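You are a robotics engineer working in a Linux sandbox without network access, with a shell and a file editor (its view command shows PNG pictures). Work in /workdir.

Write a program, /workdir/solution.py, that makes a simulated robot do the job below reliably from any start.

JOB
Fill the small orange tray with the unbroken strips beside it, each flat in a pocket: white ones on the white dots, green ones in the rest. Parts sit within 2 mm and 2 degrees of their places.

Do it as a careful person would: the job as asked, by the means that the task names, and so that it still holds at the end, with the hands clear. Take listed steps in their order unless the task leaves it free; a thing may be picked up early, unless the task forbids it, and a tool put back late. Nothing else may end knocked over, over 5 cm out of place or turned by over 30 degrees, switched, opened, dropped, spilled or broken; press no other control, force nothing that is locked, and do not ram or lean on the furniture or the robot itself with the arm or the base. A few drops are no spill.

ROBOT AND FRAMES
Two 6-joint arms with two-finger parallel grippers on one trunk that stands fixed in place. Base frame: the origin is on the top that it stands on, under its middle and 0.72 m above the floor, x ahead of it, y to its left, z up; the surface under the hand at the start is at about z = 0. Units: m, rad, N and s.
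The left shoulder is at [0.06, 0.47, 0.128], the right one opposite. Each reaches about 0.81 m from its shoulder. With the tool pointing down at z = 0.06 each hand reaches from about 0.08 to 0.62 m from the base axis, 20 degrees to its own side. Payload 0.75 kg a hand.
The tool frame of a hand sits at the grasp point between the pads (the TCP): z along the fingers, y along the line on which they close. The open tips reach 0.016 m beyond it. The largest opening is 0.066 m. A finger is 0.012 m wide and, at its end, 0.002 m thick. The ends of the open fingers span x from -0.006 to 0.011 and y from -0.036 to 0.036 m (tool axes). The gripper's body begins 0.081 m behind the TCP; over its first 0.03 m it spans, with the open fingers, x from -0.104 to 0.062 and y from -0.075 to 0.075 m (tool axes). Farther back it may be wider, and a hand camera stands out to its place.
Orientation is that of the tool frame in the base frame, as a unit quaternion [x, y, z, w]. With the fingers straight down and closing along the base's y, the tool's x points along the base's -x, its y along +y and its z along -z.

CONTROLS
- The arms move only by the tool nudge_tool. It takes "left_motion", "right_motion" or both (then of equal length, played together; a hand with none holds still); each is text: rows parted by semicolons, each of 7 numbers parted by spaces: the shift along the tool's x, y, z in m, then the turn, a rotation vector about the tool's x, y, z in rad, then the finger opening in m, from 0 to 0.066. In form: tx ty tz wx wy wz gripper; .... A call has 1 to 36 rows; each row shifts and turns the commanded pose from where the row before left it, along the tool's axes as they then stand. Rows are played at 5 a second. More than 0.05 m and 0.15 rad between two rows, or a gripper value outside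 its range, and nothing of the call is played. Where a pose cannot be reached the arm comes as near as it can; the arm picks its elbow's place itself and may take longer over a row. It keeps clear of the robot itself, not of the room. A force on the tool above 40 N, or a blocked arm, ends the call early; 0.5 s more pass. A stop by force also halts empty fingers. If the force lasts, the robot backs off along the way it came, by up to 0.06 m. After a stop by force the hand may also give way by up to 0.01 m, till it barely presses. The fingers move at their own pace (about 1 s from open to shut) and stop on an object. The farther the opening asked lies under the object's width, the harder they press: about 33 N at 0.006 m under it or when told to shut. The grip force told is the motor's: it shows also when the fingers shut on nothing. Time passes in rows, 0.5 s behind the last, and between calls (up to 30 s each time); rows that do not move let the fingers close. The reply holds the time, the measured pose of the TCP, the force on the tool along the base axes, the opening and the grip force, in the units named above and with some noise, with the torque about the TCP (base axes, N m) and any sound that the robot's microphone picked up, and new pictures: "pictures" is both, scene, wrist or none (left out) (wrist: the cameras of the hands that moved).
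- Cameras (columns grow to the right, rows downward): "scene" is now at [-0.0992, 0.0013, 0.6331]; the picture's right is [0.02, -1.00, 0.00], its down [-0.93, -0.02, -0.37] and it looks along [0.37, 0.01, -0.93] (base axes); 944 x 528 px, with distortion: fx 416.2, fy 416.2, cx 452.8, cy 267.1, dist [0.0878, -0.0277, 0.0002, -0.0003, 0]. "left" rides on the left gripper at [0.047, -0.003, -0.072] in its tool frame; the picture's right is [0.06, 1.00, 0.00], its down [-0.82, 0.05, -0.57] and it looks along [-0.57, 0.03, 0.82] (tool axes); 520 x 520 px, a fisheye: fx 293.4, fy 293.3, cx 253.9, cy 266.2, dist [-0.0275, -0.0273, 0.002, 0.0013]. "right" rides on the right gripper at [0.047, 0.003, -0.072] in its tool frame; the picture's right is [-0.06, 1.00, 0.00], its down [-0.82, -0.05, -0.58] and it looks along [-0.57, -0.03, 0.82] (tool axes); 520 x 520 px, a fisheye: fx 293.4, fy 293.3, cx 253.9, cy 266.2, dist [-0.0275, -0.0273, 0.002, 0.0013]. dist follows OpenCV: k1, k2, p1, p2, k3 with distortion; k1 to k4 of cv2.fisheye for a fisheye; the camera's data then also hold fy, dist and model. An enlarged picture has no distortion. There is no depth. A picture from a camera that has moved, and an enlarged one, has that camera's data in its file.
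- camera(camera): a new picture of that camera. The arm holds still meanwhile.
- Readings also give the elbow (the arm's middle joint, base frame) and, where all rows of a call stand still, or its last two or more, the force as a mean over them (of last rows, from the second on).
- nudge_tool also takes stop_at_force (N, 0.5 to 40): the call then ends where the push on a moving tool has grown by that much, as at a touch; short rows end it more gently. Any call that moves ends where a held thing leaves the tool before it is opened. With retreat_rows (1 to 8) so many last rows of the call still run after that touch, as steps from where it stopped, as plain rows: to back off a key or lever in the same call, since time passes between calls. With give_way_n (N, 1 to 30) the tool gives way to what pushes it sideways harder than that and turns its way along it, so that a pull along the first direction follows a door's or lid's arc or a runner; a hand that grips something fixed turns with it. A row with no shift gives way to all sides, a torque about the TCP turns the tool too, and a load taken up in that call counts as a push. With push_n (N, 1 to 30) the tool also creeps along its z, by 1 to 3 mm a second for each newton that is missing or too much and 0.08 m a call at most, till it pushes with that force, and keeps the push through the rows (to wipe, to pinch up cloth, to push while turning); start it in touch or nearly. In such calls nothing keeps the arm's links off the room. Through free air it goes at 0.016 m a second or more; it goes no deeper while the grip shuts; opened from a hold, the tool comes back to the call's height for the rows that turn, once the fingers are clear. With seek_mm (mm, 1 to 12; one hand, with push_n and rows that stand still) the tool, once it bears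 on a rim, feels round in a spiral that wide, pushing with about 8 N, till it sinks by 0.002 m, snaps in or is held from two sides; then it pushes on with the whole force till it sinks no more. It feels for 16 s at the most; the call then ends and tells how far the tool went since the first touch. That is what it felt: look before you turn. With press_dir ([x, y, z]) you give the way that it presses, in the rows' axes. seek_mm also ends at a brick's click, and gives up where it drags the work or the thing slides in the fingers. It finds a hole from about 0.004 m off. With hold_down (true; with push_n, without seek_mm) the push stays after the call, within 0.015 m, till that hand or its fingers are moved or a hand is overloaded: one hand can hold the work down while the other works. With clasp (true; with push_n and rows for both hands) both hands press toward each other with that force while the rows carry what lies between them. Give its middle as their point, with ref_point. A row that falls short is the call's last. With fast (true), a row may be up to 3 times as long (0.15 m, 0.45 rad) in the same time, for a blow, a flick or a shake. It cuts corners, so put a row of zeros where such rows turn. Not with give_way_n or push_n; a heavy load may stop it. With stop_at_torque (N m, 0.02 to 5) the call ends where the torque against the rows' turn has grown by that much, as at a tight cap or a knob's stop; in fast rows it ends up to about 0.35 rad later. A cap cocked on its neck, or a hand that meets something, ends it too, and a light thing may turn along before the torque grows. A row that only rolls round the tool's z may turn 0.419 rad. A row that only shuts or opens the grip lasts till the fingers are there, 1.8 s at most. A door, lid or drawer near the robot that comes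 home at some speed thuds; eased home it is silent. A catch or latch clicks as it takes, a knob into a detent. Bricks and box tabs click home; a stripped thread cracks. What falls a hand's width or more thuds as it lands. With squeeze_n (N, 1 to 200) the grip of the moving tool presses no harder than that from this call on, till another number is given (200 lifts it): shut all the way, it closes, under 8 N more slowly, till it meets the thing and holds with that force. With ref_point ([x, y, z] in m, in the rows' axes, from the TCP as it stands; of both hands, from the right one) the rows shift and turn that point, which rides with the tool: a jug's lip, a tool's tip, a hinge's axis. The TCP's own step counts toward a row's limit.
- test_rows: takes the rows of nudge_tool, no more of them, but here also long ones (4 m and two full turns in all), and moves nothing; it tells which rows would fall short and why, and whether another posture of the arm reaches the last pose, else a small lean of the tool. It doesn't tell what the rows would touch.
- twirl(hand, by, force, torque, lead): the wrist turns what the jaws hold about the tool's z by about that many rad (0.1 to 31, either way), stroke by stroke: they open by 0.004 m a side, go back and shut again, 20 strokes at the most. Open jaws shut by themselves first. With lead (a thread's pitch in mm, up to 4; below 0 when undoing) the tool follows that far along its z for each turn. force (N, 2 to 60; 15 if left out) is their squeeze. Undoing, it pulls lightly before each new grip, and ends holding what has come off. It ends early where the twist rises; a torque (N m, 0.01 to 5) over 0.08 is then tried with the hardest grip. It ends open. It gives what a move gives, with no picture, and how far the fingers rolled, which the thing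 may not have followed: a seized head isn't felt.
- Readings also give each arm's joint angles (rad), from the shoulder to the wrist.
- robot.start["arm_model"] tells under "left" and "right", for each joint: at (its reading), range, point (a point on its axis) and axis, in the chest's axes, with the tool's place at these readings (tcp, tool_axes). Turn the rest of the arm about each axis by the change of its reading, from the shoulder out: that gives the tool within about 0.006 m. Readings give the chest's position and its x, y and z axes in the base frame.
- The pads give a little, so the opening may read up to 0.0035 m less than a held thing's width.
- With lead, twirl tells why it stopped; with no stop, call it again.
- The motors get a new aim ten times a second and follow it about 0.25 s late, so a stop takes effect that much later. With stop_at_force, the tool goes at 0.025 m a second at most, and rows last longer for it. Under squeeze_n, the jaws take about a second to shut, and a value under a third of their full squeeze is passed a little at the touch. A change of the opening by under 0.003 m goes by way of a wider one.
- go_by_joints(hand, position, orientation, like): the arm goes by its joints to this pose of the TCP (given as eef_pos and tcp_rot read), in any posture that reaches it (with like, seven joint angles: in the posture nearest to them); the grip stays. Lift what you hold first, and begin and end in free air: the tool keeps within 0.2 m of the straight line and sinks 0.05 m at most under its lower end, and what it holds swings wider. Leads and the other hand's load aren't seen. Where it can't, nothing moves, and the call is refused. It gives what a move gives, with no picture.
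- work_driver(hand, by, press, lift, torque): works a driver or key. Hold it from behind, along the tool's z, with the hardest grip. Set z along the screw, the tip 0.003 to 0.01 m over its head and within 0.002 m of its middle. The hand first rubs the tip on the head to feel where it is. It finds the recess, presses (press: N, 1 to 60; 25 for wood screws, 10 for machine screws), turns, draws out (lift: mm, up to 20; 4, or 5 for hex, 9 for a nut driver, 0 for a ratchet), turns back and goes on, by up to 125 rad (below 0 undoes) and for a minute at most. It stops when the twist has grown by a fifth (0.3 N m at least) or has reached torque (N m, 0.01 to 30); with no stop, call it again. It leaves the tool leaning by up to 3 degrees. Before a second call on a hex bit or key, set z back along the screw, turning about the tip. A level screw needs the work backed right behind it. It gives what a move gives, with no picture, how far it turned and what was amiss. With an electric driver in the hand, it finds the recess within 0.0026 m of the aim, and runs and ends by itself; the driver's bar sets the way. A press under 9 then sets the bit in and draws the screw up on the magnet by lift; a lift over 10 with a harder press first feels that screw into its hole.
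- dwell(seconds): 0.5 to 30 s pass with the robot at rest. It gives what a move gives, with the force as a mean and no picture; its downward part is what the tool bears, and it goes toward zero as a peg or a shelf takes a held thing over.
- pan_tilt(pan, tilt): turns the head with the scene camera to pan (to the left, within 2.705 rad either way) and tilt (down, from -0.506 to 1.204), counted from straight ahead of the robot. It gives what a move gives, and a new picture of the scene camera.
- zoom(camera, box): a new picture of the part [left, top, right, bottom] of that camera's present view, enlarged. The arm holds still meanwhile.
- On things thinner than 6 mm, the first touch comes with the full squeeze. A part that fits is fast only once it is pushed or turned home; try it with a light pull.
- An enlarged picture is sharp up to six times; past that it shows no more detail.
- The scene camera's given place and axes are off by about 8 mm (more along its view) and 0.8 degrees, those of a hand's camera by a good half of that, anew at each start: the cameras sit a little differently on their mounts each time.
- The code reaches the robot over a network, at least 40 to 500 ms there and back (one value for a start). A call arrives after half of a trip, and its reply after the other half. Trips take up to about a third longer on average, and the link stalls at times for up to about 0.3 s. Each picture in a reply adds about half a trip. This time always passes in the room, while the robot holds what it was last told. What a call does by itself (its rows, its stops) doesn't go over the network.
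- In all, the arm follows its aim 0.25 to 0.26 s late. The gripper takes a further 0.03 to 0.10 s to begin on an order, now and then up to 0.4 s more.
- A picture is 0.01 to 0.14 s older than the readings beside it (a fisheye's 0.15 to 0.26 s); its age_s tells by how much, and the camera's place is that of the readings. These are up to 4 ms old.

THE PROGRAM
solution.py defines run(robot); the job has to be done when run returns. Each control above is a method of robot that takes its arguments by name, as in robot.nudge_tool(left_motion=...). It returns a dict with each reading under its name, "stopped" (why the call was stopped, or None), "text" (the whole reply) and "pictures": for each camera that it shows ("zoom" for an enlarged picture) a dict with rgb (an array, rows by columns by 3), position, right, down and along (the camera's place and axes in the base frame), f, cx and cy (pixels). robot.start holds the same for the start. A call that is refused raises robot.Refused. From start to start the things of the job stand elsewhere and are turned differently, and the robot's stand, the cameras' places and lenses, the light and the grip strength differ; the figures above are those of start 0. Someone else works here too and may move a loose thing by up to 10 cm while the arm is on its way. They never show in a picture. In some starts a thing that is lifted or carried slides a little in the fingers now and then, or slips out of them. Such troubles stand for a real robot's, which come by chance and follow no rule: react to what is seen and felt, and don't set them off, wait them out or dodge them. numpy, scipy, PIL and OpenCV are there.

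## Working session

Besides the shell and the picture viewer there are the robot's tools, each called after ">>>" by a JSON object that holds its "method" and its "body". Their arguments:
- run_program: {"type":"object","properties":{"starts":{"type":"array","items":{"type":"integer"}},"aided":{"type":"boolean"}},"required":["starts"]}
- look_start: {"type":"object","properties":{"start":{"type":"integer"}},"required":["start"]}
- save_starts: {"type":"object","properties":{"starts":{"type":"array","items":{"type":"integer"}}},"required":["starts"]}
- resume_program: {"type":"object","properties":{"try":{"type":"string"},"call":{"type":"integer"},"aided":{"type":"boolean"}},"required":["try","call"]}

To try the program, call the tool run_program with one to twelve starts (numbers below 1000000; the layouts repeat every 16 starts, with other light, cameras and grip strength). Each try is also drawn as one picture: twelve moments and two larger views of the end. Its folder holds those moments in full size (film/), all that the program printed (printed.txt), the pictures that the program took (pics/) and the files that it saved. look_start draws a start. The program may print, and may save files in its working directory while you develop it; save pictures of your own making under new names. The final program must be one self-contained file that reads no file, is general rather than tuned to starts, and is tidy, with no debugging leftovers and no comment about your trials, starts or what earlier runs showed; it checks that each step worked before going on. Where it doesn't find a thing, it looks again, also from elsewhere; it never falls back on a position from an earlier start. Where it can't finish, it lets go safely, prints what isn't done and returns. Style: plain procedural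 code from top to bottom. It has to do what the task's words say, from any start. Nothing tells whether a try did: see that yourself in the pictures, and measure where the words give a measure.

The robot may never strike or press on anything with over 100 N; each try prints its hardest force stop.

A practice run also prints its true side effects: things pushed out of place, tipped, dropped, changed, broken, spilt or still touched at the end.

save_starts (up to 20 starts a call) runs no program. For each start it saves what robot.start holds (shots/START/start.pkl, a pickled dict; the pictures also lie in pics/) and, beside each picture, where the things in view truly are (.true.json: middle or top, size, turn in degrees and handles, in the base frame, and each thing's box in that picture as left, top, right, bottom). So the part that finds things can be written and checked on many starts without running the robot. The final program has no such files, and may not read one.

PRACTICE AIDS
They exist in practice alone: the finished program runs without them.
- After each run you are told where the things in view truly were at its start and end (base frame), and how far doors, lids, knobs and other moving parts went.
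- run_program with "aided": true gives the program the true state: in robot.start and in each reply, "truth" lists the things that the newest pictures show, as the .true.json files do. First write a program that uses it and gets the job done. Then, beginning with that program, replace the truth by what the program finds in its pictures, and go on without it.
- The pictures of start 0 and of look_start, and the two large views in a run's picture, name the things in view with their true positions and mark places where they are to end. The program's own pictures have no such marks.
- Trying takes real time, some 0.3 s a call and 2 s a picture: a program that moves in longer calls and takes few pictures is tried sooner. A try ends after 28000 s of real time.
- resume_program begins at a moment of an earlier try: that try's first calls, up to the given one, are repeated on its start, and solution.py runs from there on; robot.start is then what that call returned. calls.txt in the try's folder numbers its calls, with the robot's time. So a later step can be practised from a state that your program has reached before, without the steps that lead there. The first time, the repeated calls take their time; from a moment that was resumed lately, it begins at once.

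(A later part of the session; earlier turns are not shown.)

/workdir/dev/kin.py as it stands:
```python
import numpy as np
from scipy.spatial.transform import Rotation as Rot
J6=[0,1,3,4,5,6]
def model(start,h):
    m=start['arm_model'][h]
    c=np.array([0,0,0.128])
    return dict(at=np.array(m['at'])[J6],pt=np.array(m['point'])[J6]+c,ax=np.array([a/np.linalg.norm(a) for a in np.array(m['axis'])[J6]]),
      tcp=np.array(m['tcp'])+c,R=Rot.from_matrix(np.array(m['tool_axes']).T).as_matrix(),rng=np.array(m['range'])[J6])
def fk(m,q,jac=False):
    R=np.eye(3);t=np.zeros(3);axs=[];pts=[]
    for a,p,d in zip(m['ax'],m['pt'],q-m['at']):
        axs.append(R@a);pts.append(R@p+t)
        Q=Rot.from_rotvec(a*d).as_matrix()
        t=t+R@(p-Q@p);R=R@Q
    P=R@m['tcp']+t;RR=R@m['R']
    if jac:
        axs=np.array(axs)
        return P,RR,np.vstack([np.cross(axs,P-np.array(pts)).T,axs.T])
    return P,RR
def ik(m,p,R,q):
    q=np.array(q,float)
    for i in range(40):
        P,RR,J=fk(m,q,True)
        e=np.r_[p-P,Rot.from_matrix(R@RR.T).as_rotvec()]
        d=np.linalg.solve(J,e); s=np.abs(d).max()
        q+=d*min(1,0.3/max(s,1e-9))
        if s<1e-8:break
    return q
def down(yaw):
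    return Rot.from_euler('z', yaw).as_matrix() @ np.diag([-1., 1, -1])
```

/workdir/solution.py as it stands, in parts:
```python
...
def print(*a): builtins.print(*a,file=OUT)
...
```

>>> {"method": "run_program", "body": {"starts": [0,3], "aided": true}}

```text
start 0: the program ran to its end; ended at 101 s after 58 calls; force stops 0; side effects: none; picture: runs/006_start0/film.png
truly, at the start (base frame, m): marble strip middle [0.242, 0.216, 0.004], turned -101.0 degrees; marble strip middle [0.172, 0.204, 0.004], turned -95.0 degrees; marble strip middle [0.254, -0.153, 0.004], turned -19.0 degrees; marble strip middle [0.372, -0.123, 0.004], turned 28.0 degrees; marble strip middle [0.136, -0.276, 0.004], turned 37.0 degrees; marble strip middle [0.242, -0.273, 0.004], turned 25.0 degrees; marble strip middle [0.038, -0.145, 0.004], turned 5.0 degrees; marble strip middle [0.016, 0.099, 0.004], turned -94.0 degrees; marble strip middle [0.058, 0.271, 0.004], turned -90.0 degrees; marble strip middle [0.127, 0.183, 0.004], turned -103.0 degrees; marble strip middle [0.231, 0.317, 0.004], turned -68.0 degrees; marble strip middle [0.159, -0.207, 0.004], turned 16.0 degrees; marble strip middle [0.034, -0.274, 0.004], turned -34.0 degrees; marble strip middle [0.038, -0.203, 0.004], turned -11.0 degrees; marble strip middle [0.296, 0.182, 0.004], turned -77.0 degrees; laid stone strip middle [0.435, 0.232, 0.008], turned 48.0 degrees
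truly, at the end (base frame, m): marble strip middle [0.242, 0.216, 0.004], turned -101.0 degrees; marble strip middle [0.172, 0.204, 0.004], turned -95.0 degrees; marble strip middle [0.254, -0.153, 0.004], turned -19.0 degrees; marble strip middle [0.372, -0.123, 0.004], turned 28.0 degrees; marble strip middle [0.136, -0.276, 0.004], turned 37.0 degrees; marble strip middle [0.242, -0.273, 0.004], turned 25.0 degrees; marble strip middle [0.038, -0.145, 0.004], turned 5.0 degrees; marble strip middle [0.016, 0.099, 0.004], turned -94.0 degrees; marble strip middle [0.058, 0.271, 0.004], turned -90.0 degrees; marble strip middle [0.127, 0.183, 0.004], turned -103.0 degrees; marble strip middle [0.231, 0.317, 0.004], turned -68.0 degrees; marble strip middle [0.159, -0.207, 0.004], turned 16.0 degrees; marble strip middle [0.034, -0.274, 0.004], turned -34.0 degrees; marble strip middle [0.038, -0.203, 0.004], turned -11.0 degrees; marble strip middle [0.296, 0.182, 0.004], turned -77.0 degrees; small pattern tray middle [0.165, 0.006, 0.004], turned -89.0 degrees

start 3: the program ran to its end; ended at 87 s after 58 calls; force stops 0; side effects: none; picture: runs/006_start3/film.png
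truly, at the start (base frame, m): marble strip middle [0.12, 0.186, 0.004], turned -81.0 degrees; marble strip middle [0.259, 0.177, 0.004], turned -84.0 degrees; marble strip middle [0.266, -0.154, 0.004], turned 21.0 degrees; marble strip middle [0.243, -0.211, 0.004], turned -13.0 degrees; marble strip middle [0.148, -0.267, 0.004], turned 7.0 degrees; marble strip middle [0.365, -0.128, 0.004], turned 28.0 degrees; marble strip middle [0.03, -0.155, 0.004], turned -11.0 degrees; marble strip middle [0.056, 0.189, 0.004], turned -104.0 degrees; marble strip middle [0.069, 0.327, 0.004], turned -102.0 degrees; marble strip middle [0.007, 0.196, 0.004], turned -108.0 degrees; marble strip middle [0.118, 0.325, 0.004], turned -109.0 degrees; marble strip middle [0.116, -0.213, 0.004], turned 6.0 degrees; marble strip middle [0.015, -0.261, 0.004], turned 1.0 degrees; marble strip middle [0.017, -0.22, 0.004], turned 11.0 degrees; marble strip middle [0.191, 0.333, 0.004], turned -77.0 degrees; empty tray middle [0.472, -0.402, 0.003], turned 1.0 degrees
truly, at the end (base frame, m): marble strip middle [0.12, 0.186, 0.004], turned -81.0 degrees; marble strip middle [0.259, 0.177, 0.004], turned -84.0 degrees; marble strip middle [0.266, -0.154, 0.004], turned 21.0 degrees; marble strip middle [0.243, -0.211, 0.004], turned -13.0 degrees; marble strip middle [0.148, -0.267, 0.004], turned 7.0 degrees; marble strip middle [0.365, -0.128, 0.004], turned 28.0 degrees; marble strip middle [0.03, -0.155, 0.004], turned -11.0 degrees; marble strip middle [0.056, 0.189, 0.004], turned -104.0 degrees; marble strip middle [0.069, 0.327, 0.004], turned -102.0 degrees; marble strip middle [0.007, 0.196, 0.004], turned -108.0 degrees; marble strip middle [0.118, 0.325, 0.004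], turned -109.0 degrees; marble strip middle [0.116, -0.213, 0.004], turned 6.0 degrees; marble strip middle [0.015, -0.261, 0.004], turned 1.0 degrees; marble strip middle [0.017, -0.22, 0.004], turned 11.0 degrees; marble strip middle [0.191, 0.333, 0.004], turned -77.0 degrees; small pattern tray middle [0.165, 0.005, 0.004], turned -89.0 degrees
```

```bash
cd /workdir; grep -v '^pic' runs/006_start0/out.txt
```

```text
Tue Dec 22 22:32:22 2026
1.3 [ -3.7  -6.3 -16.7   0.5  -3.7 -10.6]
zero 1.2 2.7 [ -3.7 -10.3 -13.7   0.5  -3.7  -5.6] [-2.5  2.5 -9.2] None
move 0.7 3.6 [ -3.2 -35.4  14.    2.5 -14.3   2.9] [ -1.2  -1.  -12.8] None
dither 2.2 6.7 [  0.8 -24.4  -7.    0.5   2.7   2.9] [  0.5   1.3 -14.1] None
move 1.9 9.0 [ 10.3  -6.7 -23.5  -0.1  -0.4  -7.6] [  3.3   7.3 -10.2] None
dither 2.4 12.4 [ -3.7 -18.7 -18.5  -0.1   4.6  -1.6] [ -2.7   4.6 -15. ] None
move 1.8 14.8 [  4.6 -33.8   6.2  -0.6  -8.3  -3.1] [  1.5   3.  -14.9] None
dither 2.8 17.8 [  2.6 -21.8  -4.8  -0.6  -6.3   3.9] [  0.1   4.2 -11.4] None
move 2.8 21.4 [ -8.  -10.3 -12.2   2.5  -3.1   4.1] [-5.3  2.5 -9.8] None
dither 2.4 24.4 [ -1.  -27.3  -1.2  -1.5  -7.1   6.1] [ -2.2   3.5 -15.9] None
move 1.0 26.9 [  9.3 -42.2  13.8  -2.5  -7.3   8.2] [  3.3   2.  -16.6] None
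dither 1.9 29.9 [ -1.7 -23.2  -2.2   2.5  -4.3  -0.8] [ -1.4   3.4 -12. ] None
move 2.6 33.4 [ -6.2 -28.4  -0.7  -2.2  -1.7   9.6] [ -3.4   2.2 -13.2] None
dither 2.6 36.4 [  0.8 -17.4  -3.7  -1.2  -1.7   2.6] [-0.4  3.4 -9. ] None
move 3.1 40.4 [  8.8  -2.9 -20.5   0.5   1.7  -6.3] [ 2.3  6.9 -7.3] None
dither 2.9 43.5 [  1.8 -18.9 -12.5  -1.5  -3.3   0.7] [ -1.2   5.3 -12.5] None
off 1.6 45.6 [-11.2 -34.9   3.5   5.5  -6.3 -10.3] [ -4.6   2.  -15.7] None
dither (2, 1, 8, 1) 4.3 48.2 [ -0.2 -27.9  -7.5  -1.5  -1.3   2.7] [ -1.7   4.3 -15.1] None
off 1.8 50.1 [  6.8  -9.9 -17.5  -1.5   5.7   7.7] [ 1.3  5.7 -9.5] None
dither (2, 1, 8, 1) 5.8 52.7 [ -0.2 -20.9 -14.5  -1.5   1.7   0.7] [ -1.7   5.2 -13.7] None
off 2.0 54.7 [ -7.2 -40.9   3.5   3.5  -1.3  -6.3] [ -3.6   1.9 -19. ] None
dither (3, 1, 8, 1) 5.1 57.2 [  1.8 -21.9  -7.5  -2.5   5.7   0.7] [ -0.9   2.6 -13.3] None
off 2.7 59.1 [  8.8  -6.9 -24.5  -1.5   8.7   5.7] [  1.9   6.6 -10.1] None
dither (3, 1, 8, 1) 4.4 61.7 [ -0.2 -20.9  -5.5  -2.5  -5.3  -3.3] [ -1.3   3.8 -11.7] None
off 1.9 63.6 [-12.2 -30.9  -5.5   3.5  -1.3  -6.3] [ -5.9   2.6 -15.9] None
dither (4, 1, 8, 1) 5.6 66.2 [ -4.2 -21.9 -12.5  -1.5   5.7  -1.3] [ -3.6   3.9 -14.7] None
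off 1.8 68.1 [  6.8  -6.9 -24.5  -4.5   7.7   9.7] [ 0.5  6.7 -9.9] None
dither (4, 1, 8, 1) 4.3 70.7 [  2.8 -27.9  -5.5   0.5   3.7   2.7] [  0.5   3.  -14.9] None
off 2.3 72.6 [ -4.2 -39.9   1.5  -1.5  -3.3  -3.3] [ -3.3   2.6 -18.5] None
dither (2, 1, 4, 2) 3.9 75.1 [ -0.2 -21.9 -12.5  -1.5   0.7   0.7] [ -1.6   5.  -14.2] None
off 1.6 77.0 [  2.8  -6.9 -15.5  -1.5   0.7   2.7] [-0.   5.7 -8.1] None
dither (2, 1, 4, 2) 4.7 79.6 [ -4.2 -20.9 -10.5  -1.5   1.7  -1.3] [ -3.    3.4 -12.5] None
step 2.8 80.9 [  0.8 -10.9 -10.5   2.5  -1.3  -3.3] [ 0.1  4.3 -7.7] None
step 3.0 82.2 [  1.8  -9.9 -10.5   2.5  -1.3  -4.3] [ 0.6  4.3 -7.3] None
step 3.5 83.5 [ 2.8 -8.9 -8.5 -1.5 -1.3 -1.3] [ 0.5  4.1 -6.9] None
step 3.0 84.8 [ 3.8 -7.9 -8.5 -1.5 -1.3 -1.3] [ 1.   4.1 -6.5] None
step 3.2 86.0 [ 4.8 -6.9 -8.5 -1.5 -1.3 -1.3] [ 1.4  4.2 -6.1] None
step 3.6 87.3 [ 5.8 -6.9 -8.5 -1.5  0.7 -1.3] [ 1.8  3.8 -6. ] None
step 4.5 88.6 [ 6.8 -5.9 -8.5 -1.5  0.7 -1.3] [ 2.1  3.9 -5.7] None
step 3.1 89.9 [ 6.8 -6.9 -8.5 -1.5  1.7 -1.3] [ 2.2  3.7 -5.7] None
step 2.9 91.2 [ -5.2 -28.9 -10.5  -1.5   3.7  -1.3] [ -3.8   3.7 -16.4] None
step 3.1 92.5 [ -6.2 -27.9 -10.5  -1.5   3.7  -1.3] [ -4.2   3.7 -16.8] None
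step 3.7 93.8 [ -7.2 -28.9 -10.5  -1.5   0.7  -1.3] [ -4.7   4.  -17.1] None
step 3.1 95.1 [ -7.2 -29.9 -10.5  -1.5   0.7  -1.3] [ -5.    3.9 -17.4] None
step 2.9 96.4 [ -8.2 -30.9 -10.5  -1.5  -1.3  -1.3] [ -4.8   4.4 -17.6] None
step 3.1 97.7 [ -7.2 -30.9  -8.5  -1.5  -3.3  -1.3] [ -4.9   4.8 -17.8] None
step 3.8 99.0 [ -6.2 -31.9  -8.5  -1.5  -5.3  -1.3] [ -4.9   4.8 -17.8] None
step 3.1 100.3 [ -7.2 -32.9  -8.5  -1.5  -1.3  -1.3] [ -5.1   4.2 -18. ] None
Tue Dec 22 22:35:06 2026
```

```bash
cd /workdir; python3 -c "
import pickle,cv2,numpy as np
s,l=pickle.load(open('runs/006_start0/log.pkl','rb'))
ims=[list(r['pictures'].values())[0]['rgb'][...,::-1] for t,q,r in l if t in('cal','zoom')]
print([i.shape for i in ims])
cv2.imwrite('dev/v.png',np.vstack([np.hstack(ims[3:6]),np.hstack(ims[6:9])]))
"
```

```text
[(520, 520, 3), (520, 520, 3), (520, 520, 3), (520, 520, 3), (520, 520, 3), (520, 520, 3), (520, 520, 3), (520, 520, 3), (520, 520, 3)]
```

View /workdir/dev/v.png

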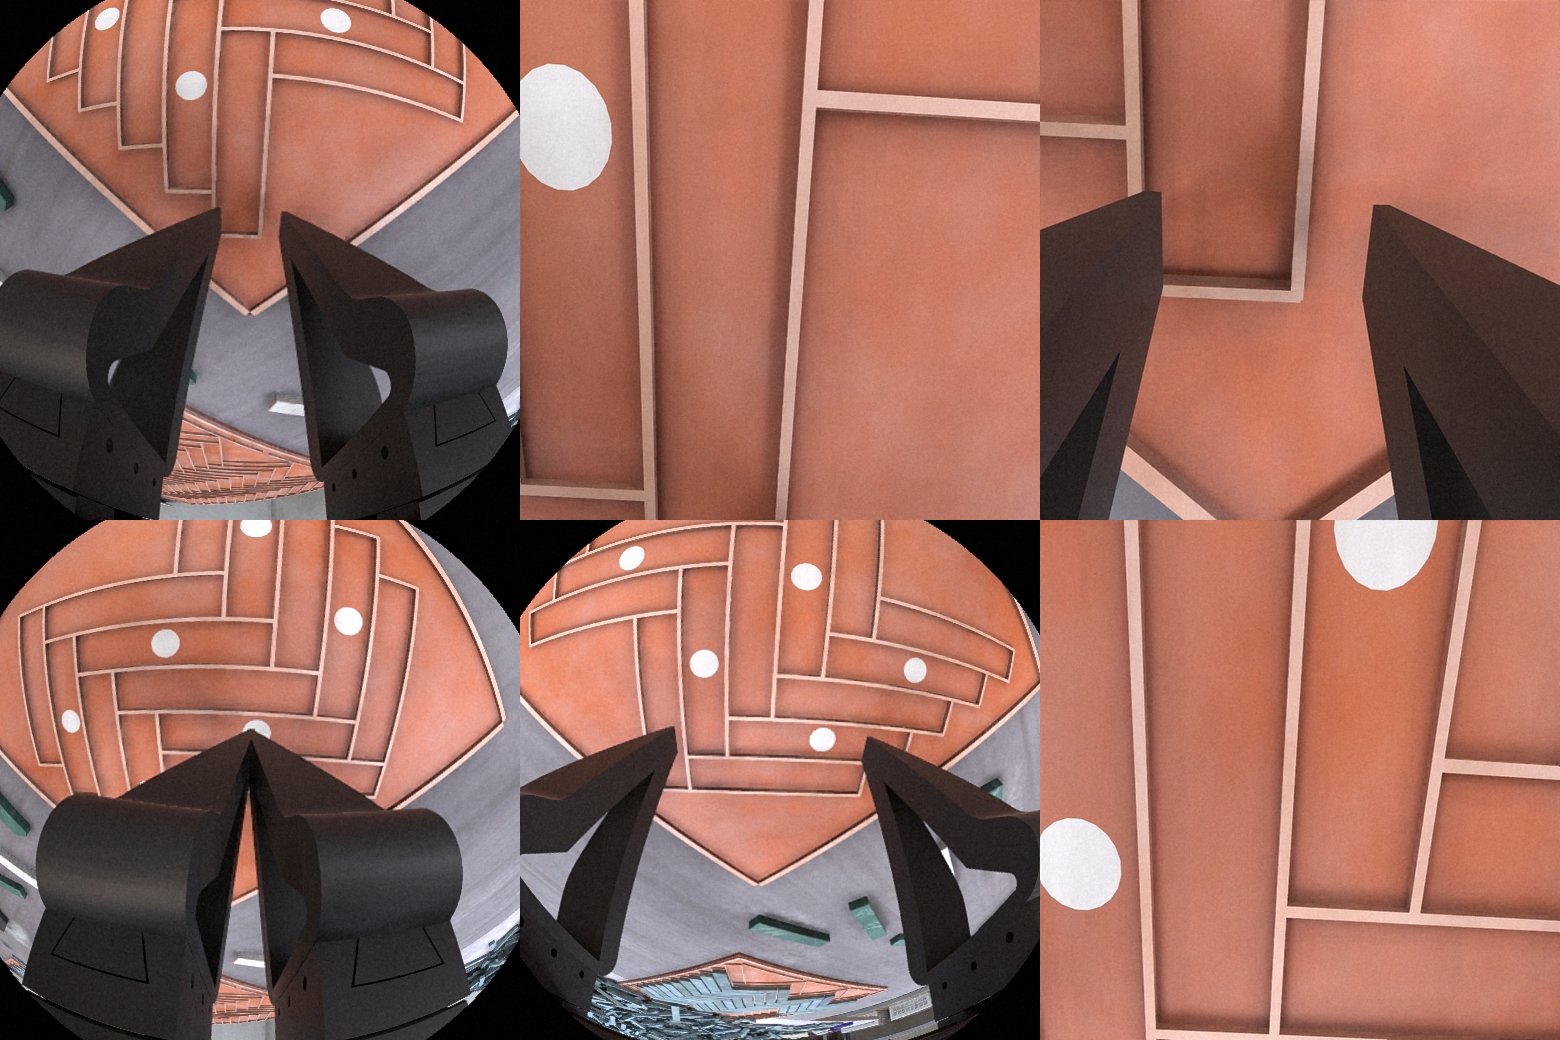

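```bash
cd /workdir; cat > dev/vis.py <<'EOF'
import numpy as np, cv2
from scipy.spatial.transform import Rotation as Rot
def pose(R,p):
    T=np.eye(4);T[:3,:3]=R;T[:3,3]=p;return T
def exp6(x): return pose(Rot.from_rotvec(x[3:]).as_matrix(),x[:3])
def log6(T): return np.r_[T[:3,3],Rot.from_matrix(T[:3,:3]).as_rotvec()]
inv=np.linalg.inv
def apply(T,P): return P@T[:3,:3].T+T[:3,3]
def told(pic):
    return pose(Rot.from_matrix(np.array([pic['right'],pic['down'],pic['along']]).T).as_matrix(),pic['position'])
def project(pic,P):
    x,y,z=P[...,0],P[...,1],P[...,2]
    if pic.get('model')=='fisheye':
        r=np.hypot(x,y)+1e-12;t=np.arctan2(r,z);k=pic['dist'];t2=t*t
        s=t*(1+t2*(k[0]+t2*(k[1]+t2*(k[2]+t2*k[3]))))/r
        u,v=x*s,y*s
    else:
        u,v=x/z,y/z
        if 'dist' in pic:
            k=pic['dist'];a,b=u,v;r2=a*a+b*b
            s=1+k[0]*r2+k[1]*r2*r2+k[4]*r2**3
            u=a*s+2*k[2]*a*b+k[3]*(r2+2*a*a); v=b*s+k[2]*(r2+2*b*b)+2*k[3]*a*b
    return np.stack([pic['f']*u+pic['cx'],pic.get('fy',pic['f'])*v+pic['cy']],-1)
def sample(img,uv):
    sh=uv.shape[:-1]
    from scipy.ndimage import map_coordinates
    if img.ndim==2: return map_coordinates(img,[uv[...,1],uv[...,0]],order=1,mode='nearest')
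    return np.stack([map_coordinates(img[...,c],[uv[...,1],uv[...,0]],order=1,mode='nearest') for c in range(3)],-1)
EOF
cat > dev/traygeo.py <<'EOF'
import sys,pickle;sys.path.insert(0,'dev')
from vis import *
from scipy.optimize import least_squares
np.set_printoptions(precision=2,suppress=True,linewidth=200)
U=np.array([1,-1,0])/2**.5;V=np.array([1,1,0])/2**.5
def cells(a,b,ox,oy):
    out=[]
    for k in range(5):
        out+=[(-b-a/2-k*b,-b/2-k*b,0),(-b/2-k*b,-a/2-k*b,1),(-b+a/2-k*b,-a-b/2-k*b,0)]
    c=np.array([u*U+v*V for u,v,_ in out]);c-=c.mean(0);c+=[ox,oy,0]
    return [(ci,V if o[2] else U,-U if o[2] else V) for ci,o in zip(c,out)]
def geom(g):
    a,b,ox,oy,zr,zf,h,zrim=g
    P=[];D=[]
    for c,d,n in cells(a,b,ox,oy):
        c=c+[0,0,zr]
        for s in(1,-1):
            for t in np.linspace(-.44,.44,12): P.append(c+s*n*b/2+t*a*d);D.append(d)
            for t in (-.25,0,.25): P.append(c+s*d*a/2+t*b*n);D.append(n)
    for s in(1,-1):
        for t in np.linspace(-.9,.9,30):
            P.append([s*h,t*h,zrim]);D.append([0,1,0]);P.append([t*h,s*h,zrim]);D.append([1,0,0])
    cs=cells(a,b,ox,oy)
    dots=np.array([cs[i][0] for i in (3,4,5,9,10,11)])+[0,0,zf]
    return np.array(P),np.array(D,float),dots
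def finddots(pic):
    rgb=pic['rgb'].astype('f4');w=rgb.min(2)/(rgb.max(2)+1)
    m=((w>0.88)&(rgb.min(2)>170)).astype('u1')
    n,lab,st,ce=cv2.connectedComponentsWithStats(m)
    o=(rgb[...,0]>1.25*rgb[...,2])
    out=[]
    for i in range(1,n):
        if st[i,4]<40 or st[i,4]<0.68*st[i,2]*st[i,3]:continue
        k=(lab==i).astype('u1');ring=cv2.dilate(k,np.ones((7,7)))-cv2.dilate(k,np.ones((5,5)))
        if (o&(rgb[...,0]>110))[ring>0].mean()>0.97 and st[i,1]>0: out.append(ce[i])
    return np.array(out)
def ridge(pic,T,P,D,wid,rng):
    # T: tray in camera
    N=np.cross(D,[0,0,1.])
    offs=np.arange(-rng-0.003,rng+0.003,0.0001)
    uv=project(pic,apply(T,P[:,None]+offs[None,:,None]*N[:,None]))
    rgb=sample(pic['rgb'].astype('f4'),uv);g=rgb[...,1]
    from scipy.ndimage import gaussian_filter1d
    d=gaussian_filter1d(g,1.5,axis=1,order=1)
    ok=[];U_=[];W=[]
    for i in range(len(P)):
        k=int(round(wid[i]/2/0.0001))
        sc=np.minimum(d[i,:-2*k],-d[i,2*k:]);j=sc.argmax()+k
        if j-k<6 or j+k>len(offs)-7 or sc.max()<2.5 or rgb[i,j-k-5:j+k+5,0].min()<70 or uv[i].min()<0 or rgb[i,j,0]<1.08*rgb[i,j,2]: continue
        e=[]
        for jj,s in((j-k,1),(j+k,-1)):
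            w=np.maximum(s*d[i,jj-5:jj+6],0)**2;e.append((w*offs[jj-5:jj+6]).sum()/w.sum())
        ok.append(i);W.append(e[1]-e[0]);U_.append(project(pic,apply(T,P[i]+N[i]*(e[0]+e[1])/2)))
    return np.array(ok),np.array(U_),np.array(W)
if __name__=='__main__':
    g=np.array([0.075,0.017,0,0,0.006,0.003,0.1025,0.008])
    pics=[pickle.load(open('runs/003_start0/log.pkl','rb'))[0][1]['pictures']['zoom']]
    for run in('006_start0','006_start3'):
        s,l=pickle.load(open(f'runs/{run}/log.pkl','rb'))
        pics+=[r['pictures']['left'] for t,q,r in l if t in('cal','seq')]
    tray=pose(Rot.from_euler('z',1,degrees=True).as_matrix(),[0.165,0.005,0])
    Ts=[];dd=[];keep=[]
    P,D,dots=geom(g)
    for pic in pics:
        T=inv(told(pic))@tray;f=finddots(pic)
        pr=project(pic,apply(T,dots));best=None
        for a in f:
            for b in pr:
                dist=np.linalg.norm((pr+a-b)[None]-f[:,None],axis=2);c=dist.min(1).sum()+0.2*np.linalg.norm(a-b)
                if best is None or c<best[0]:best=(c,dist.argmin(1))
        idx=best[1]
        x=least_squares(lambda x:np.r_[(project(pic,apply(exp6(x)@T,dots[idx]))-f).ravel(),x*20],np.zeros(6))
        print(len(f),x.cost,x.x*1e3)
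        if x.cost<8: Ts.append(exp6(x.x)@T);dd.append((idx,f));keep.append(pic)
    pics=keep
    wid=np.r_[np.full(450,0.0012),np.full(120,0.003)]
    for it,rng in enumerate((0.003,0.002,0.001,0.0007)):
        P,D,dots=geom(g)
        obs=[ridge(p,T,P,D,wid,rng) for p,T in zip(pics,Ts)]
        free=[0,2,3,5,6,7]
        def res(x):
            gg=g.copy();gg[free]+=x[:6];P,D,dots=geom(gg);out=[]
            for k,(p,T,(ok,uv,W),(idx,f)) in enumerate(zip(pics,Ts,obs,dd)):
                T=exp6(x[6+6*k:12+6*k])@T
                a=project(p,apply(T,P[ok]));t=project(p,apply(T,P[ok]+D[ok]*1e-4))-a;t/=np.linalg.norm(t,axis=1)[:,None]
                out+=[t[:,0]*(uv-a)[:,1]-t[:,1]*(uv-a)[:,0],(project(p,apply(T,dots[idx]))-f).ravel()*2]
            return np.concatenate(out)
        x=least_squares(res,np.zeros(6+6*len(pics)),loss='soft_l1',f_scale=0.3,x_scale=1e-3,max_nfev=12)
        g[free]+=x.x[:6];Ts=[exp6(x.x[6+6*k:12+6*k])@T for k,T in enumerate(Ts)]
        print(g*1e3,np.median(np.abs(x.fun)),len(x.fun))
    for p,T,(ok,uv,W) in zip(pics,Ts,obs):
        C=tray@inv(T);print(len(ok),'ribw %.2f rimw %.2f'%(np.median(W[ok<450])*1e3,np.median(W[ok>=450])*1e3),(C-told(p))[:3,3]*1e3,np.degrees(log6(C@inv(told(p)))[3:]))
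    pickle.dump((pics,Ts),open('dev/geo.pkl','wb'))
EOF
time python3 dev/traygeo.py
```

```text
6 0.15005936955600566 [  1.08  -0.37 -13.14 -18.25   6.91   5.34]
6 0.1361690854534517 [ 1.33  1.79  0.91  1.99 -0.8  17.56]
6 0.15496653930325618 [ 1.23  0.18 -0.97  8.3   0.31 19.79]
5 0.23734375592477794 [-0.88  0.9  -1.46 22.36 -3.77 18.36]
3 0.14246711377602606 [-0.65  0.09 -0.79 -7.2   9.32 21.84]
3 0.07416539676343643 [ 1.03  0.9  -0.43  4.18  0.64 17.83]
5 0.10022811560605796 [  0.05   1.93   0.95  -7.51 -15.42   9.49]
4 0.08825699317790833 [ 1.42  0.77 -0.4  -0.38  0.   18.62]
5 0.3738627818365308 [-10.3    1.41   4.02 -11.19  13.96 -27.32]Traceback (most recent call last):
  File "/workdir/dev/traygeo.py", line 71, in <module>
    idx=best[1]
        ~~~~^^^
TypeError: 'NoneType' object is not subscriptable

real	0m2.165s
user	0m1.543s
sys	0m0.301s
```

```bash
cd /workdir; sed -i 's/^        idx=best\[1\]/        if len(f)<3: continue\n        idx=best[1]/; s/w>0.88/w>0.8/' dev/traygeo.py; time python3 dev/traygeo.py | tail -20
```

```text
4 0.37086119870651835 [ -6.7    0.29   2.07  -8.35   5.77 -32.58]
[ 75.26  17.    -0.04  -0.02   6.     3.35 103.21   5.98] 0.0839076777245659 6188
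[ 75.26  17.    -0.04  -0.03   6.     3.35 103.2    6.01] 0.0834977872177596 6194
[ 75.26  17.    -0.04  -0.03   6.     3.35 103.21   6.  ] 0.08351959618613103 6208
[ 75.26  17.    -0.04  -0.03   6.     3.35 103.21   6.  ] 0.08358738130112994 6213
560 ribw 1.43 rimw 3.16 [ 6.75 -1.17 -8.86] [ 0.48 -0.79  0.47]
524 ribw 1.43 rimw 3.09 [-0.39  0.76  0.91] [-0.58  0.86  0.82]
460 ribw 1.40 rimw 3.12 [ 0.13  0.12 -0.35] [-0.73  1.14  0.91]
444 ribw 1.40 rimw 3.11 [ 1.07 -0.57 -1.4 ] [-0.69  1.39  1.02]
202 ribw 1.40 rimw 3.15 [ 0.43  0.31 -0.08] [-0.7   0.86  0.79]
348 ribw 1.40 rimw 3.15 [-0.07 -0.31 -0.29] [-0.62  0.77  0.9 ]
367 ribw 1.40 rimw 3.14 [-0.88 -1.61  0.2 ] [-0.05  0.83  0.95]
393 ribw 1.39 rimw 3.13 [-0.41 -0.34 -0.09] [-0.59  0.81  0.9 ]
514 ribw 1.44 rimw 3.08 [4.3  7.72 3.81] [ 1.15  0.34 -1.57]
480 ribw 1.40 rimw 3.19 [7.47 5.38 3.56] [ 1.42  0.53 -1.66]
455 ribw 1.40 rimw 3.12 [8.41 1.12 2.67] [ 1.5   0.42 -1.74]
204 ribw 1.43 rimw 3.17 [3.87 6.04 2.78] [ 1.13  0.56 -1.6 ]
366 ribw 1.40 rimw 3.15 [3.67 6.34 2.21] [ 1.03  0.55 -1.74]
357 ribw 1.40 rimw 3.11 [-1.41  1.94  0.26] [ 1.04 -0.03 -1.89]
397 ribw 1.40 rimw 3.14 [4.31 6.06 2.41] [ 0.79  0.24 -1.77]
real	0m22.929s
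user	0m26.934s
sys	0m0.337s
```

```bash
cd /workdir; cat > dev/a2.py <<'EOF'
import sys,pickle;sys.path.insert(0,'dev')
from traygeo import *
from kin import *
np.set_printoptions(precision=1,suppress=True,linewidth=200)
sc=16.9/17
g=np.array([0.07526*sc,0.0169,0,0,0.0085,0.0059,0.10321*sc,0.0085])
P,D,dots=geom(g);wid=np.r_[np.full(450,0.0014),np.full(120,0.0031)]
tray=pose(Rot.from_euler('z',1,degrees=True).as_matrix(),[0.165,0.005,0])
def fit(p,T):
    for rng in(0.005,0.002,0.001):
        ok,uv,W=ridge(p,T,P,D,wid,rng)
        def res(x):
            TT=exp6(x)@T
            a=project(p,apply(TT,P[ok]));t=project(p,apply(TT,P[ok]+D[ok]*1e-4))-a;t/=np.linalg.norm(t,axis=1)[:,None]
            return t[:,0]*(uv-a)[:,1]-t[:,1]*(uv-a)[:,0]
        x=least_squares(res,np.zeros(6),loss='soft_l1',f_scale=0.3,x_scale=1e-3);T=exp6(x.x)@T
    return T,np.median(np.abs(x.fun))
pics,Ts=pickle.load(open('dev/geo.pkl','rb'))
for run,k in(('006_start0',7),('006_start3',14)):
    s,l=pickle.load(open(f'runs/{run}/log.pkl','rb'));m=model(s,'left')
    E=inv(told(pics[k]))@tray@inv(Ts[k]);q0=None
    for t,qc,r in l:
        if 'time_s' in r and 'left' in r['pictures']:
            p=r['pictures']['left']
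            T,e=fit(p,inv(told(p)@E)@tray)
            q=np.array(r['left_joint angles'])[J6]
            tool=pose(Rot.from_quat(r['left_tcp_rot']).as_matrix(),r['left_eef_pos'])
            if q0 is None:q0=qc;X=inv(told(p))@tool
            rd=told(p)@X
            tr=tray@inv(T)@inv(E)@X
            qt=ik(m,tr[:3,3],tr[:3,:3],q);qr=ik(m,rd[:3,3],rd[:3,:3],q)
            print(t[:4],'%.2f'%e,'cmd',(qc-q0)[:2]*1e3,'read',(qr-q0)*1e3,'true',(qt-q0)*1e3,'pos',tr[:3,3]*1e3,'true-read',(tr-tool)[:3,3]*1e3)
EOF
python3 dev/a2.py
```

```text
dith 0.08 cmd [0. 0.] read [ 0.4 25.7  9.6  2.1 -1.3 -3.8] true [ 0.4 23.8  6.2  2.8  3.8 -4.1] pos [178.2   4.1  46.8] true-read [-0.1 -0.2  1.9]
dith 0.09 cmd [0. 0.] read [ 1.2 19.4 16.2  0.9 -4.4 -2.3] true [ 1.  17.  13.7  0.6  1.7 -2.9] pos [178.    5.4  48. ] true-read [-0.3  0.2  1.7]
dith 0.10 cmd [ 0. -0.] read [-0.5 22.1  9.7  2.4 -8.5 -2. ] true [-0.6 20.1  6.8 -1.3 -6.  -2. ] pos [179.9   2.4  48.4] true-read [ 0.8 -0.2  1.7]
dith 0.09 cmd [ 0. -0.] read [ 0.1 20.2  7.1  2.7  2.1  1.9] true [ 0.  18.   4.2  0.1  3.8  1.5] pos [179.1   3.2  50.2] true-read [ 0.4 -0.6  1.9]
dith 0.09 cmd [0. 0.] read [ 4.5 21.9 15.3  1.4 -8.4 -1.4] true [ 4.6 19.9 11.9  4.2 -4.7 -1.4] pos [176.1   3.3  47.1] true-read [-0.3 -0.6  1.8]
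dith 0.10 cmd [ 0. -0.] read [-1.7 27.1  6.3 -0.8 -6.  -4. ] true [-1.9 25.1  3.7 -1.  -0.1 -3.9] pos [180.3   3.2  46.8] true-read [-0.2  0.2  1.7]
dith 0.09 cmd [0. 0.] read [ 0.2 21.6 14.1  1.  -1.9 -1.8] true [ 0.5 18.9 12.3  1.2  0.7 -1.6] pos [178.2   5.   47.4] true-read [-0.2 -0.   1.6]
dith 0.10 cmd [0. 0.] read [ 4.2 19.  13.1  1.7 -4.7  0. ] true [ 3.7 17.3  9.3  1.5  4.  -0.4] pos [176.8   4.2  49.1] true-read [-0.2  0.8  1.6]
step 0.09 cmd [ 5. 10.] read [ 3.4 18.7 13.2 -1.6 -1.3  0.7] true [ 3.8 17.3  9.1 -1.6  4.3  0.6] pos [177.3   4.4  49.1] true-read [-0.3 -0.   1.6]
step 0.09 cmd [ 6. 11.] read [ 3.7 19.1 12.4 -1.6 -1.   2. ] true [ 3.9 17.6  8.6 -1.6  4.5  1.9] pos [177.3   4.3  49.1] true-read [-0.3 -0.   1.7]
step 0.09 cmd [ 7. 12.] read [ 4.2 20.5 10.7  0.9  0.1 -0.7] true [ 4.1 17.4  9.2  0.8  4.2 -0.7] pos [176.7   4.2  49.1] true-read [-0.3  0.1  1.8]
step 0.09 cmd [ 8. 13.] read [ 4.2 20.7 10.7  0.9  0.1 -0.8] true [ 4.1 18.   8.5  1.   4.8 -0.8] pos [176.7   4.2  49. ] true-read [-0.3  0.1  1.8]
step 0.09 cmd [ 9. 14.] read [ 4.4 20.8 10.8  1.  -0.1 -0.8] true [ 4.4 18.3  8.4  0.8  4.8 -0.8] pos [176.6   4.1  48.8] true-read [-0.3  0.   1.7]
step 0.10 cmd [10. 15.] read [ 4.4 21.7 11.1  0.9 -3.2 -0.9] true [ 4.4 19.2  8.7  0.9  1.7 -0.9] pos [176.7   3.7  48.3] true-read [-0.1 -0.   1.6]
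step 0.09 cmd [11. 16.] read [ 4.6 22.  11.1  1.  -3.1 -0.9] true [ 4.6 19.6  8.5  0.9  2.  -0.8] pos [176.6   3.7  48.2] true-read [-0.1 -0.   1.7]
step 0.09 cmd [12. 17.] read [ 5.7 22.  12.3  1.1 -5.3 -0.7] true [ 5.6 20.4  8.7  0.9 -0.  -0.9] pos [176.2   3.3  47.7] true-read [-0.1 -0.2  1.6]
step 0.09 cmd [-0. -5.] read [ 5.7 22.3 12.1  1.1 -5.7 -0.8] true [ 5.6 20.6  8.7  1.   0.9 -0.9] pos [176.2   3.5  47.6] true-read [-0.1  0.1  1.6]
step 0.09 cmd [-1. -6.] read [ 5.5 21.9 12.5  1.  -5.9 -1. ] true [ 5.4 20.5  8.3  0.9  0.2 -1.2] pos [176.3   3.3  47.8] true-read [-0.1 -0.1  1.7]
step 0.09 cmd [-2. -7.] read [ 5.4 21.6 12.1  1.  -3.5 -0.9] true [ 5.2 19.8  8.9  0.9  1.8 -1.1] pos [176.3   3.7  48. ] true-read [-0.1 -0.1  1.7]
step 0.09 cmd [-3. -8.] read [ 5.1 20.9 12.6  0.9 -3.7 -0.9] true [ 5.  19.   9.3  0.8  1.4 -0.9] pos [176.4   3.7  48.2] true-read [-0.1 -0.1  1.7]
step 0.10 cmd [-4. -9.] read [ 3.4 21.1 11.8  1.  -1.1 -1.2] true [ 4.8 18.9  8.8  0.6  4.3 -0.8] pos [176.4   4.2  48.4] true-read [-0.8 -0.1  1.6]
step 0.08 cmd [ -5. -10.] read [ 3.  20.5 11.7  0.9  1.6 -0.1] true [ 2.7 18.1  9.3  0.9  5.9 -0.9] pos [177.3   4.8  48.7] true-read [-0.3 -0.   1.6]
step 0.09 cmd [ -6. -11.] read [ 1.  19.8 11.7  0.8  1.6 -1. ] true [ 1.3 17.7  8.7  0.8  6.5 -1.1] pos [178.    4.9  49. ] true-read [-0.1  0.1  1.5]
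step 0.08 cmd [ -7. -12.] read [ 1.  19.4 11.3  0.8 -0.7 -0.6] true [ 0.8 17.2  8.4  0.9  4.3 -1. ] pos [178.3   4.4  49.4] true-read [-0.1  0.1  1.6]
dith 0.09 cmd [0. 0.] read [ 2.8 27.6  4.5  0.5  0.7 -0.8] true [ 2.4 26.4 -0.4  3.  14.3 -1.9] pos [177.2   4.1  47.4] true-read [-0.5  1.   2. ]
dith 0.09 cmd [0. 0.] read [ 3.6 21.4  9.2 -0.  -2.   0.9] true [ 2.8 20.   5.8  1.6 12.7 -0.2] pos [177.    5.2  48.8] true-read [-0.9  1.8  1.9]
dith 0.10 cmd [-0.  0.] read [-0.4 21.3  6.2  0.3  0.8  0.4] true [-0.8 19.5  3.5  4.3 10.7 -0.6] pos [178.4   4.4  49.6] true-read [-1.1  0.8  1.9]
dith 0.09 cmd [-0. -0.] read [ 0.9 20.3 12.1  0.2  1.5  0. ] true [ 0.4 19.   7.9  1.4 14.4 -1.1] pos [177.9   6.3  48.7] true-read [-0.4  1.2  2. ]
dith 0.11 cmd [0. 0.] read [ 1.1 20.4  9.3  1.4  4.9  3.4] true [ 0.5 19.5  6.5  1.6  9.9  2.4] pos [178.1   5.1  48.8] true-read [0.  0.3 1.5]
dith 0.11 cmd [-0.  0.] read [ 1.9 18.3 12.1  1.3  3.9  2.2] true [ 1.5 17.4  8.2  2.2  8.5  1.7] pos [177.5   5.   49.4] true-read [-0.3 -0.1  1.9]
dith 0.09 cmd [-0. -0.] read [-0.5 22.3  8.9 -0.6 -2.   0.4] true [-0.9 20.6  5.2  6.  11.4 -0.5] pos [178.    5.   48.7] true-read [-1.5  1.   2.1]
dith 0.10 cmd [0. 0.] read [ 2.6 19.6 15.5  1.2 -3.4  0.4] true [ 1.5 18.4 11.4  3.2  5.6 -1. ] pos [177.2   5.4  48. ] true-read [-0.7  0.5  2.1]
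step 0.09 cmd [ 5. 10.] read [ 2.1 19.5 15.4  0.6 -0.3  0.3] true [ 1.5 18.1 11.4  2.8 11.4 -1. ] pos [177.    6.5  48.2] true-read [-0.7  1.1  2.1]
step 0.09 cmd [ 6. 11.] read [ 2.1 19.7 14.9  0.7 -0.3  0.4] true [ 1.7 18.5 10.8  2.7 11.7 -1. ] pos [177.    6.4  48.2] true-read [-0.7  1.1  2. ]
step 0.10 cmd [ 7. 12.] read [ 2.2 20.  14.5  0.7 -0.2  0.3] true [ 2.  18.6 10.5  2.5 11.6 -0.7] pos [176.9   6.3  48.2] true-read [-0.7  1.1  2.1]
step 0.09 cmd [ 8. 13.] read [ 3.7 20.8 13.4 -0.3  3.2  0.1] true [ 2.  18.7 10.5  2.7  9.4 -0.6] pos [177.    5.9  48.1] true-read [-0.   0.3  2.2]
step 0.09 cmd [ 9. 14.] read [ 4.1 22.8 12.8 -0.6  3.6  0.3] true [ 3.7 20.7  9.7  1.5 14.5 -0.8] pos [176.2   6.6  47.4] true-read [-0.7  0.9  1.9]
step 0.09 cmd [10. 15.] read [ 4.9 22.4 13.3 -0.5  0.6  0. ] true [ 4.1 20.6  9.8  1.1 13.2 -0.6] pos [176.1   6.4  47.4] true-read [-0.5  1.6  2.2]
step 0.09 cmd [11. 16.] read [ 6.2 22.9 12.8 -0.6  0.7 -0.1] true [ 5.6 21.   9.5  1.4 11.6 -0.6] pos [175.5   5.8  47.3] true-read [-0.5  1.2  2.1]
step 0.10 cmd [12. 17.] read [ 7.7 24.  11.8 -0.6 -0.4  0.4] true [ 7.4 21.6  9.3  1.1 10.3 -0.6] pos [174.8   5.4  47. ] true-read [-0.5  1.2  1.9]
step 0.09 cmd [-0. -5.] read [ 6.9 23.3 12.4 -0.2  2.1  0.4] true [ 7.1 21.9  8.8  2.3 13.2 -0.6] pos [174.6   5.8  47.1] true-read [-1.   0.9  2. ]
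step 0.09 cmd [-1. -6.] read [ 6.  22.9 12.3 -0.1  1.8  0.5] true [ 5.4 21.7  8.3  2.6 17.7 -0.7] pos [175.1   6.7  47.3] true-read [-1.   1.9  2. ]
step 0.10 cmd [-2. -7.] read [ 5.2 22.3 11.6  0.1  3.5  0.1] true [ 4.8 21.1  8.6  2.3 13.7 -0.5] pos [175.6   6.   47.5] true-read [-0.7  1.   1.7]
step 0.11 cmd [-3. -8.] read [ 4.6 22.2 11.1  0.1  4.   0.2] true [ 4.6 20.5  8.6  2.1 13.9 -0.4] pos [175.8   6.1  47.8] true-read [-0.8  1.1  1.7]
step 0.08 cmd [-4. -9.] read [ 3.7 21.5 11.6 -0.   2.5  0.3] true [ 3.2 20.3  8.   2.4 13.7 -0.5] pos [176.4   5.9  48.1] true-read [-0.6  1.   1.8]
step 0.09 cmd [ -5. -10.] read [ 2.6 20.8 11.6  0.   2.5  0.1] true [ 2.3 19.8  7.9  2.4 13.3 -0.5] pos [176.9   5.9  48.3] true-read [-0.6  1.   1.8]
step 0.10 cmd [ -6. -11.] read [ 1.4 21.  10.7  0.3  3.6  0.3] true [ 1.  19.6  7.3  2.3 14.7 -0.5] pos [177.5   6.2  48.6] true-read [-0.8  1.2  1.9]
step 0.09 cmd [ -7. -12.] read [ 0.5 20.7 10.4  0.3  3.5  0.5] true [-0.2 19.6  6.5  2.6 15.3 -0.7] pos [178.    6.2  48.8] true-read [-0.8  1.2  1.8]
```

```bash
cd /workdir; cat > dev/fing.py <<'EOF'
import sys,pickle;sys.path.insert(0,'dev')
from vis import *
np.set_printoptions(precision=4,suppress=True,linewidth=200)
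s,l=pickle.load(open('runs/006_start0/log.pkl','rb'))
pics=[list(r['pictures'].values())[0] for t,q,r in l if t in('cal','zoom')]
ims=[]
for k,(x0,y0) in ((0,(110,190)),(0,(325,200)),(3,(180,190)),(3,(255,190))):
    ims.append(cv2.resize(pics[k]['rgb'][y0:y0+80,x0:x0+65,::-1],None,fx=5,fy=5,interpolation=cv2.INTER_NEAREST))
cv2.imwrite('dev/v.png',np.hstack(ims))
for n in range(16):
    d=pickle.load(open(f'shots/{n}/start.pkl','rb'))
    for h in('left','right'):
        p=d['pictures'][h];m=d['arm_model'][h]
        T=pose(np.array(m['tool_axes']).T,np.array(m['tcp'])+[0,0,0.128])
        if n<4: print(n,h,log6(inv(T)@told(p)),p['f'],p['cx'],p['cy'],p['dist'],d['pictures']['scene']['f'],(T[:3,3]-d[h+'_eef_pos']))
EOF
python3 dev/fing.py
```

```text
0 left [ 0.0473 -0.0022 -0.0722 -0.4911 -0.4624  1.4592] 293.4 253.9 266.2 [-0.0275 -0.0273  0.002   0.0013] 416.2 [-0.0001  0.0002  0.0001]
0 right [ 0.0471  0.0023 -0.0714 -0.4697 -0.4989  1.5743] 293.4 253.9 266.2 [-0.0275 -0.0273  0.002   0.0013] 416.2 [0.0003 0.0001 0.0001]
1 left [ 0.0474 -0.0036 -0.0722 -0.4908 -0.4614  1.4593] 293.4 253.9 266.2 [-0.0275 -0.0273  0.002   0.0013] 334.4 [0.0002 0.     0.0001]
1 right [ 0.048   0.0028 -0.0711 -0.4701 -0.4979  1.5743] 293.4 253.9 266.2 [-0.0275 -0.0273  0.002   0.0013] 334.4 [ 0.     -0.0001 -0.0001]
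2 left [ 0.0474 -0.0035 -0.0722 -0.4893 -0.4619  1.4596] 293.4 253.9 266.2 [-0.0275 -0.0273  0.002   0.0013] 406.5 [-0.0001  0.0001  0.    ]
2 right [ 0.0483  0.0029 -0.0714 -0.4686 -0.4986  1.5746] 293.4 253.9 266.2 [-0.0275 -0.0273  0.002   0.0013] 406.5 [ 0.     -0.0002  0.    ]
3 left [ 0.0471 -0.0025 -0.0723 -0.4905 -0.4605  1.4577] 293.4 253.9 266.2 [-0.0275 -0.0273  0.002   0.0013] 362.2 [-0.0001  0.0002  0.    ]
3 right [ 0.0473  0.002  -0.0714 -0.4694 -0.4975  1.5724] 293.4 253.9 266.2 [-0.0275 -0.0273  0.002   0.0013] 362.2 [ 0.0003 -0.0001  0.    ]
```

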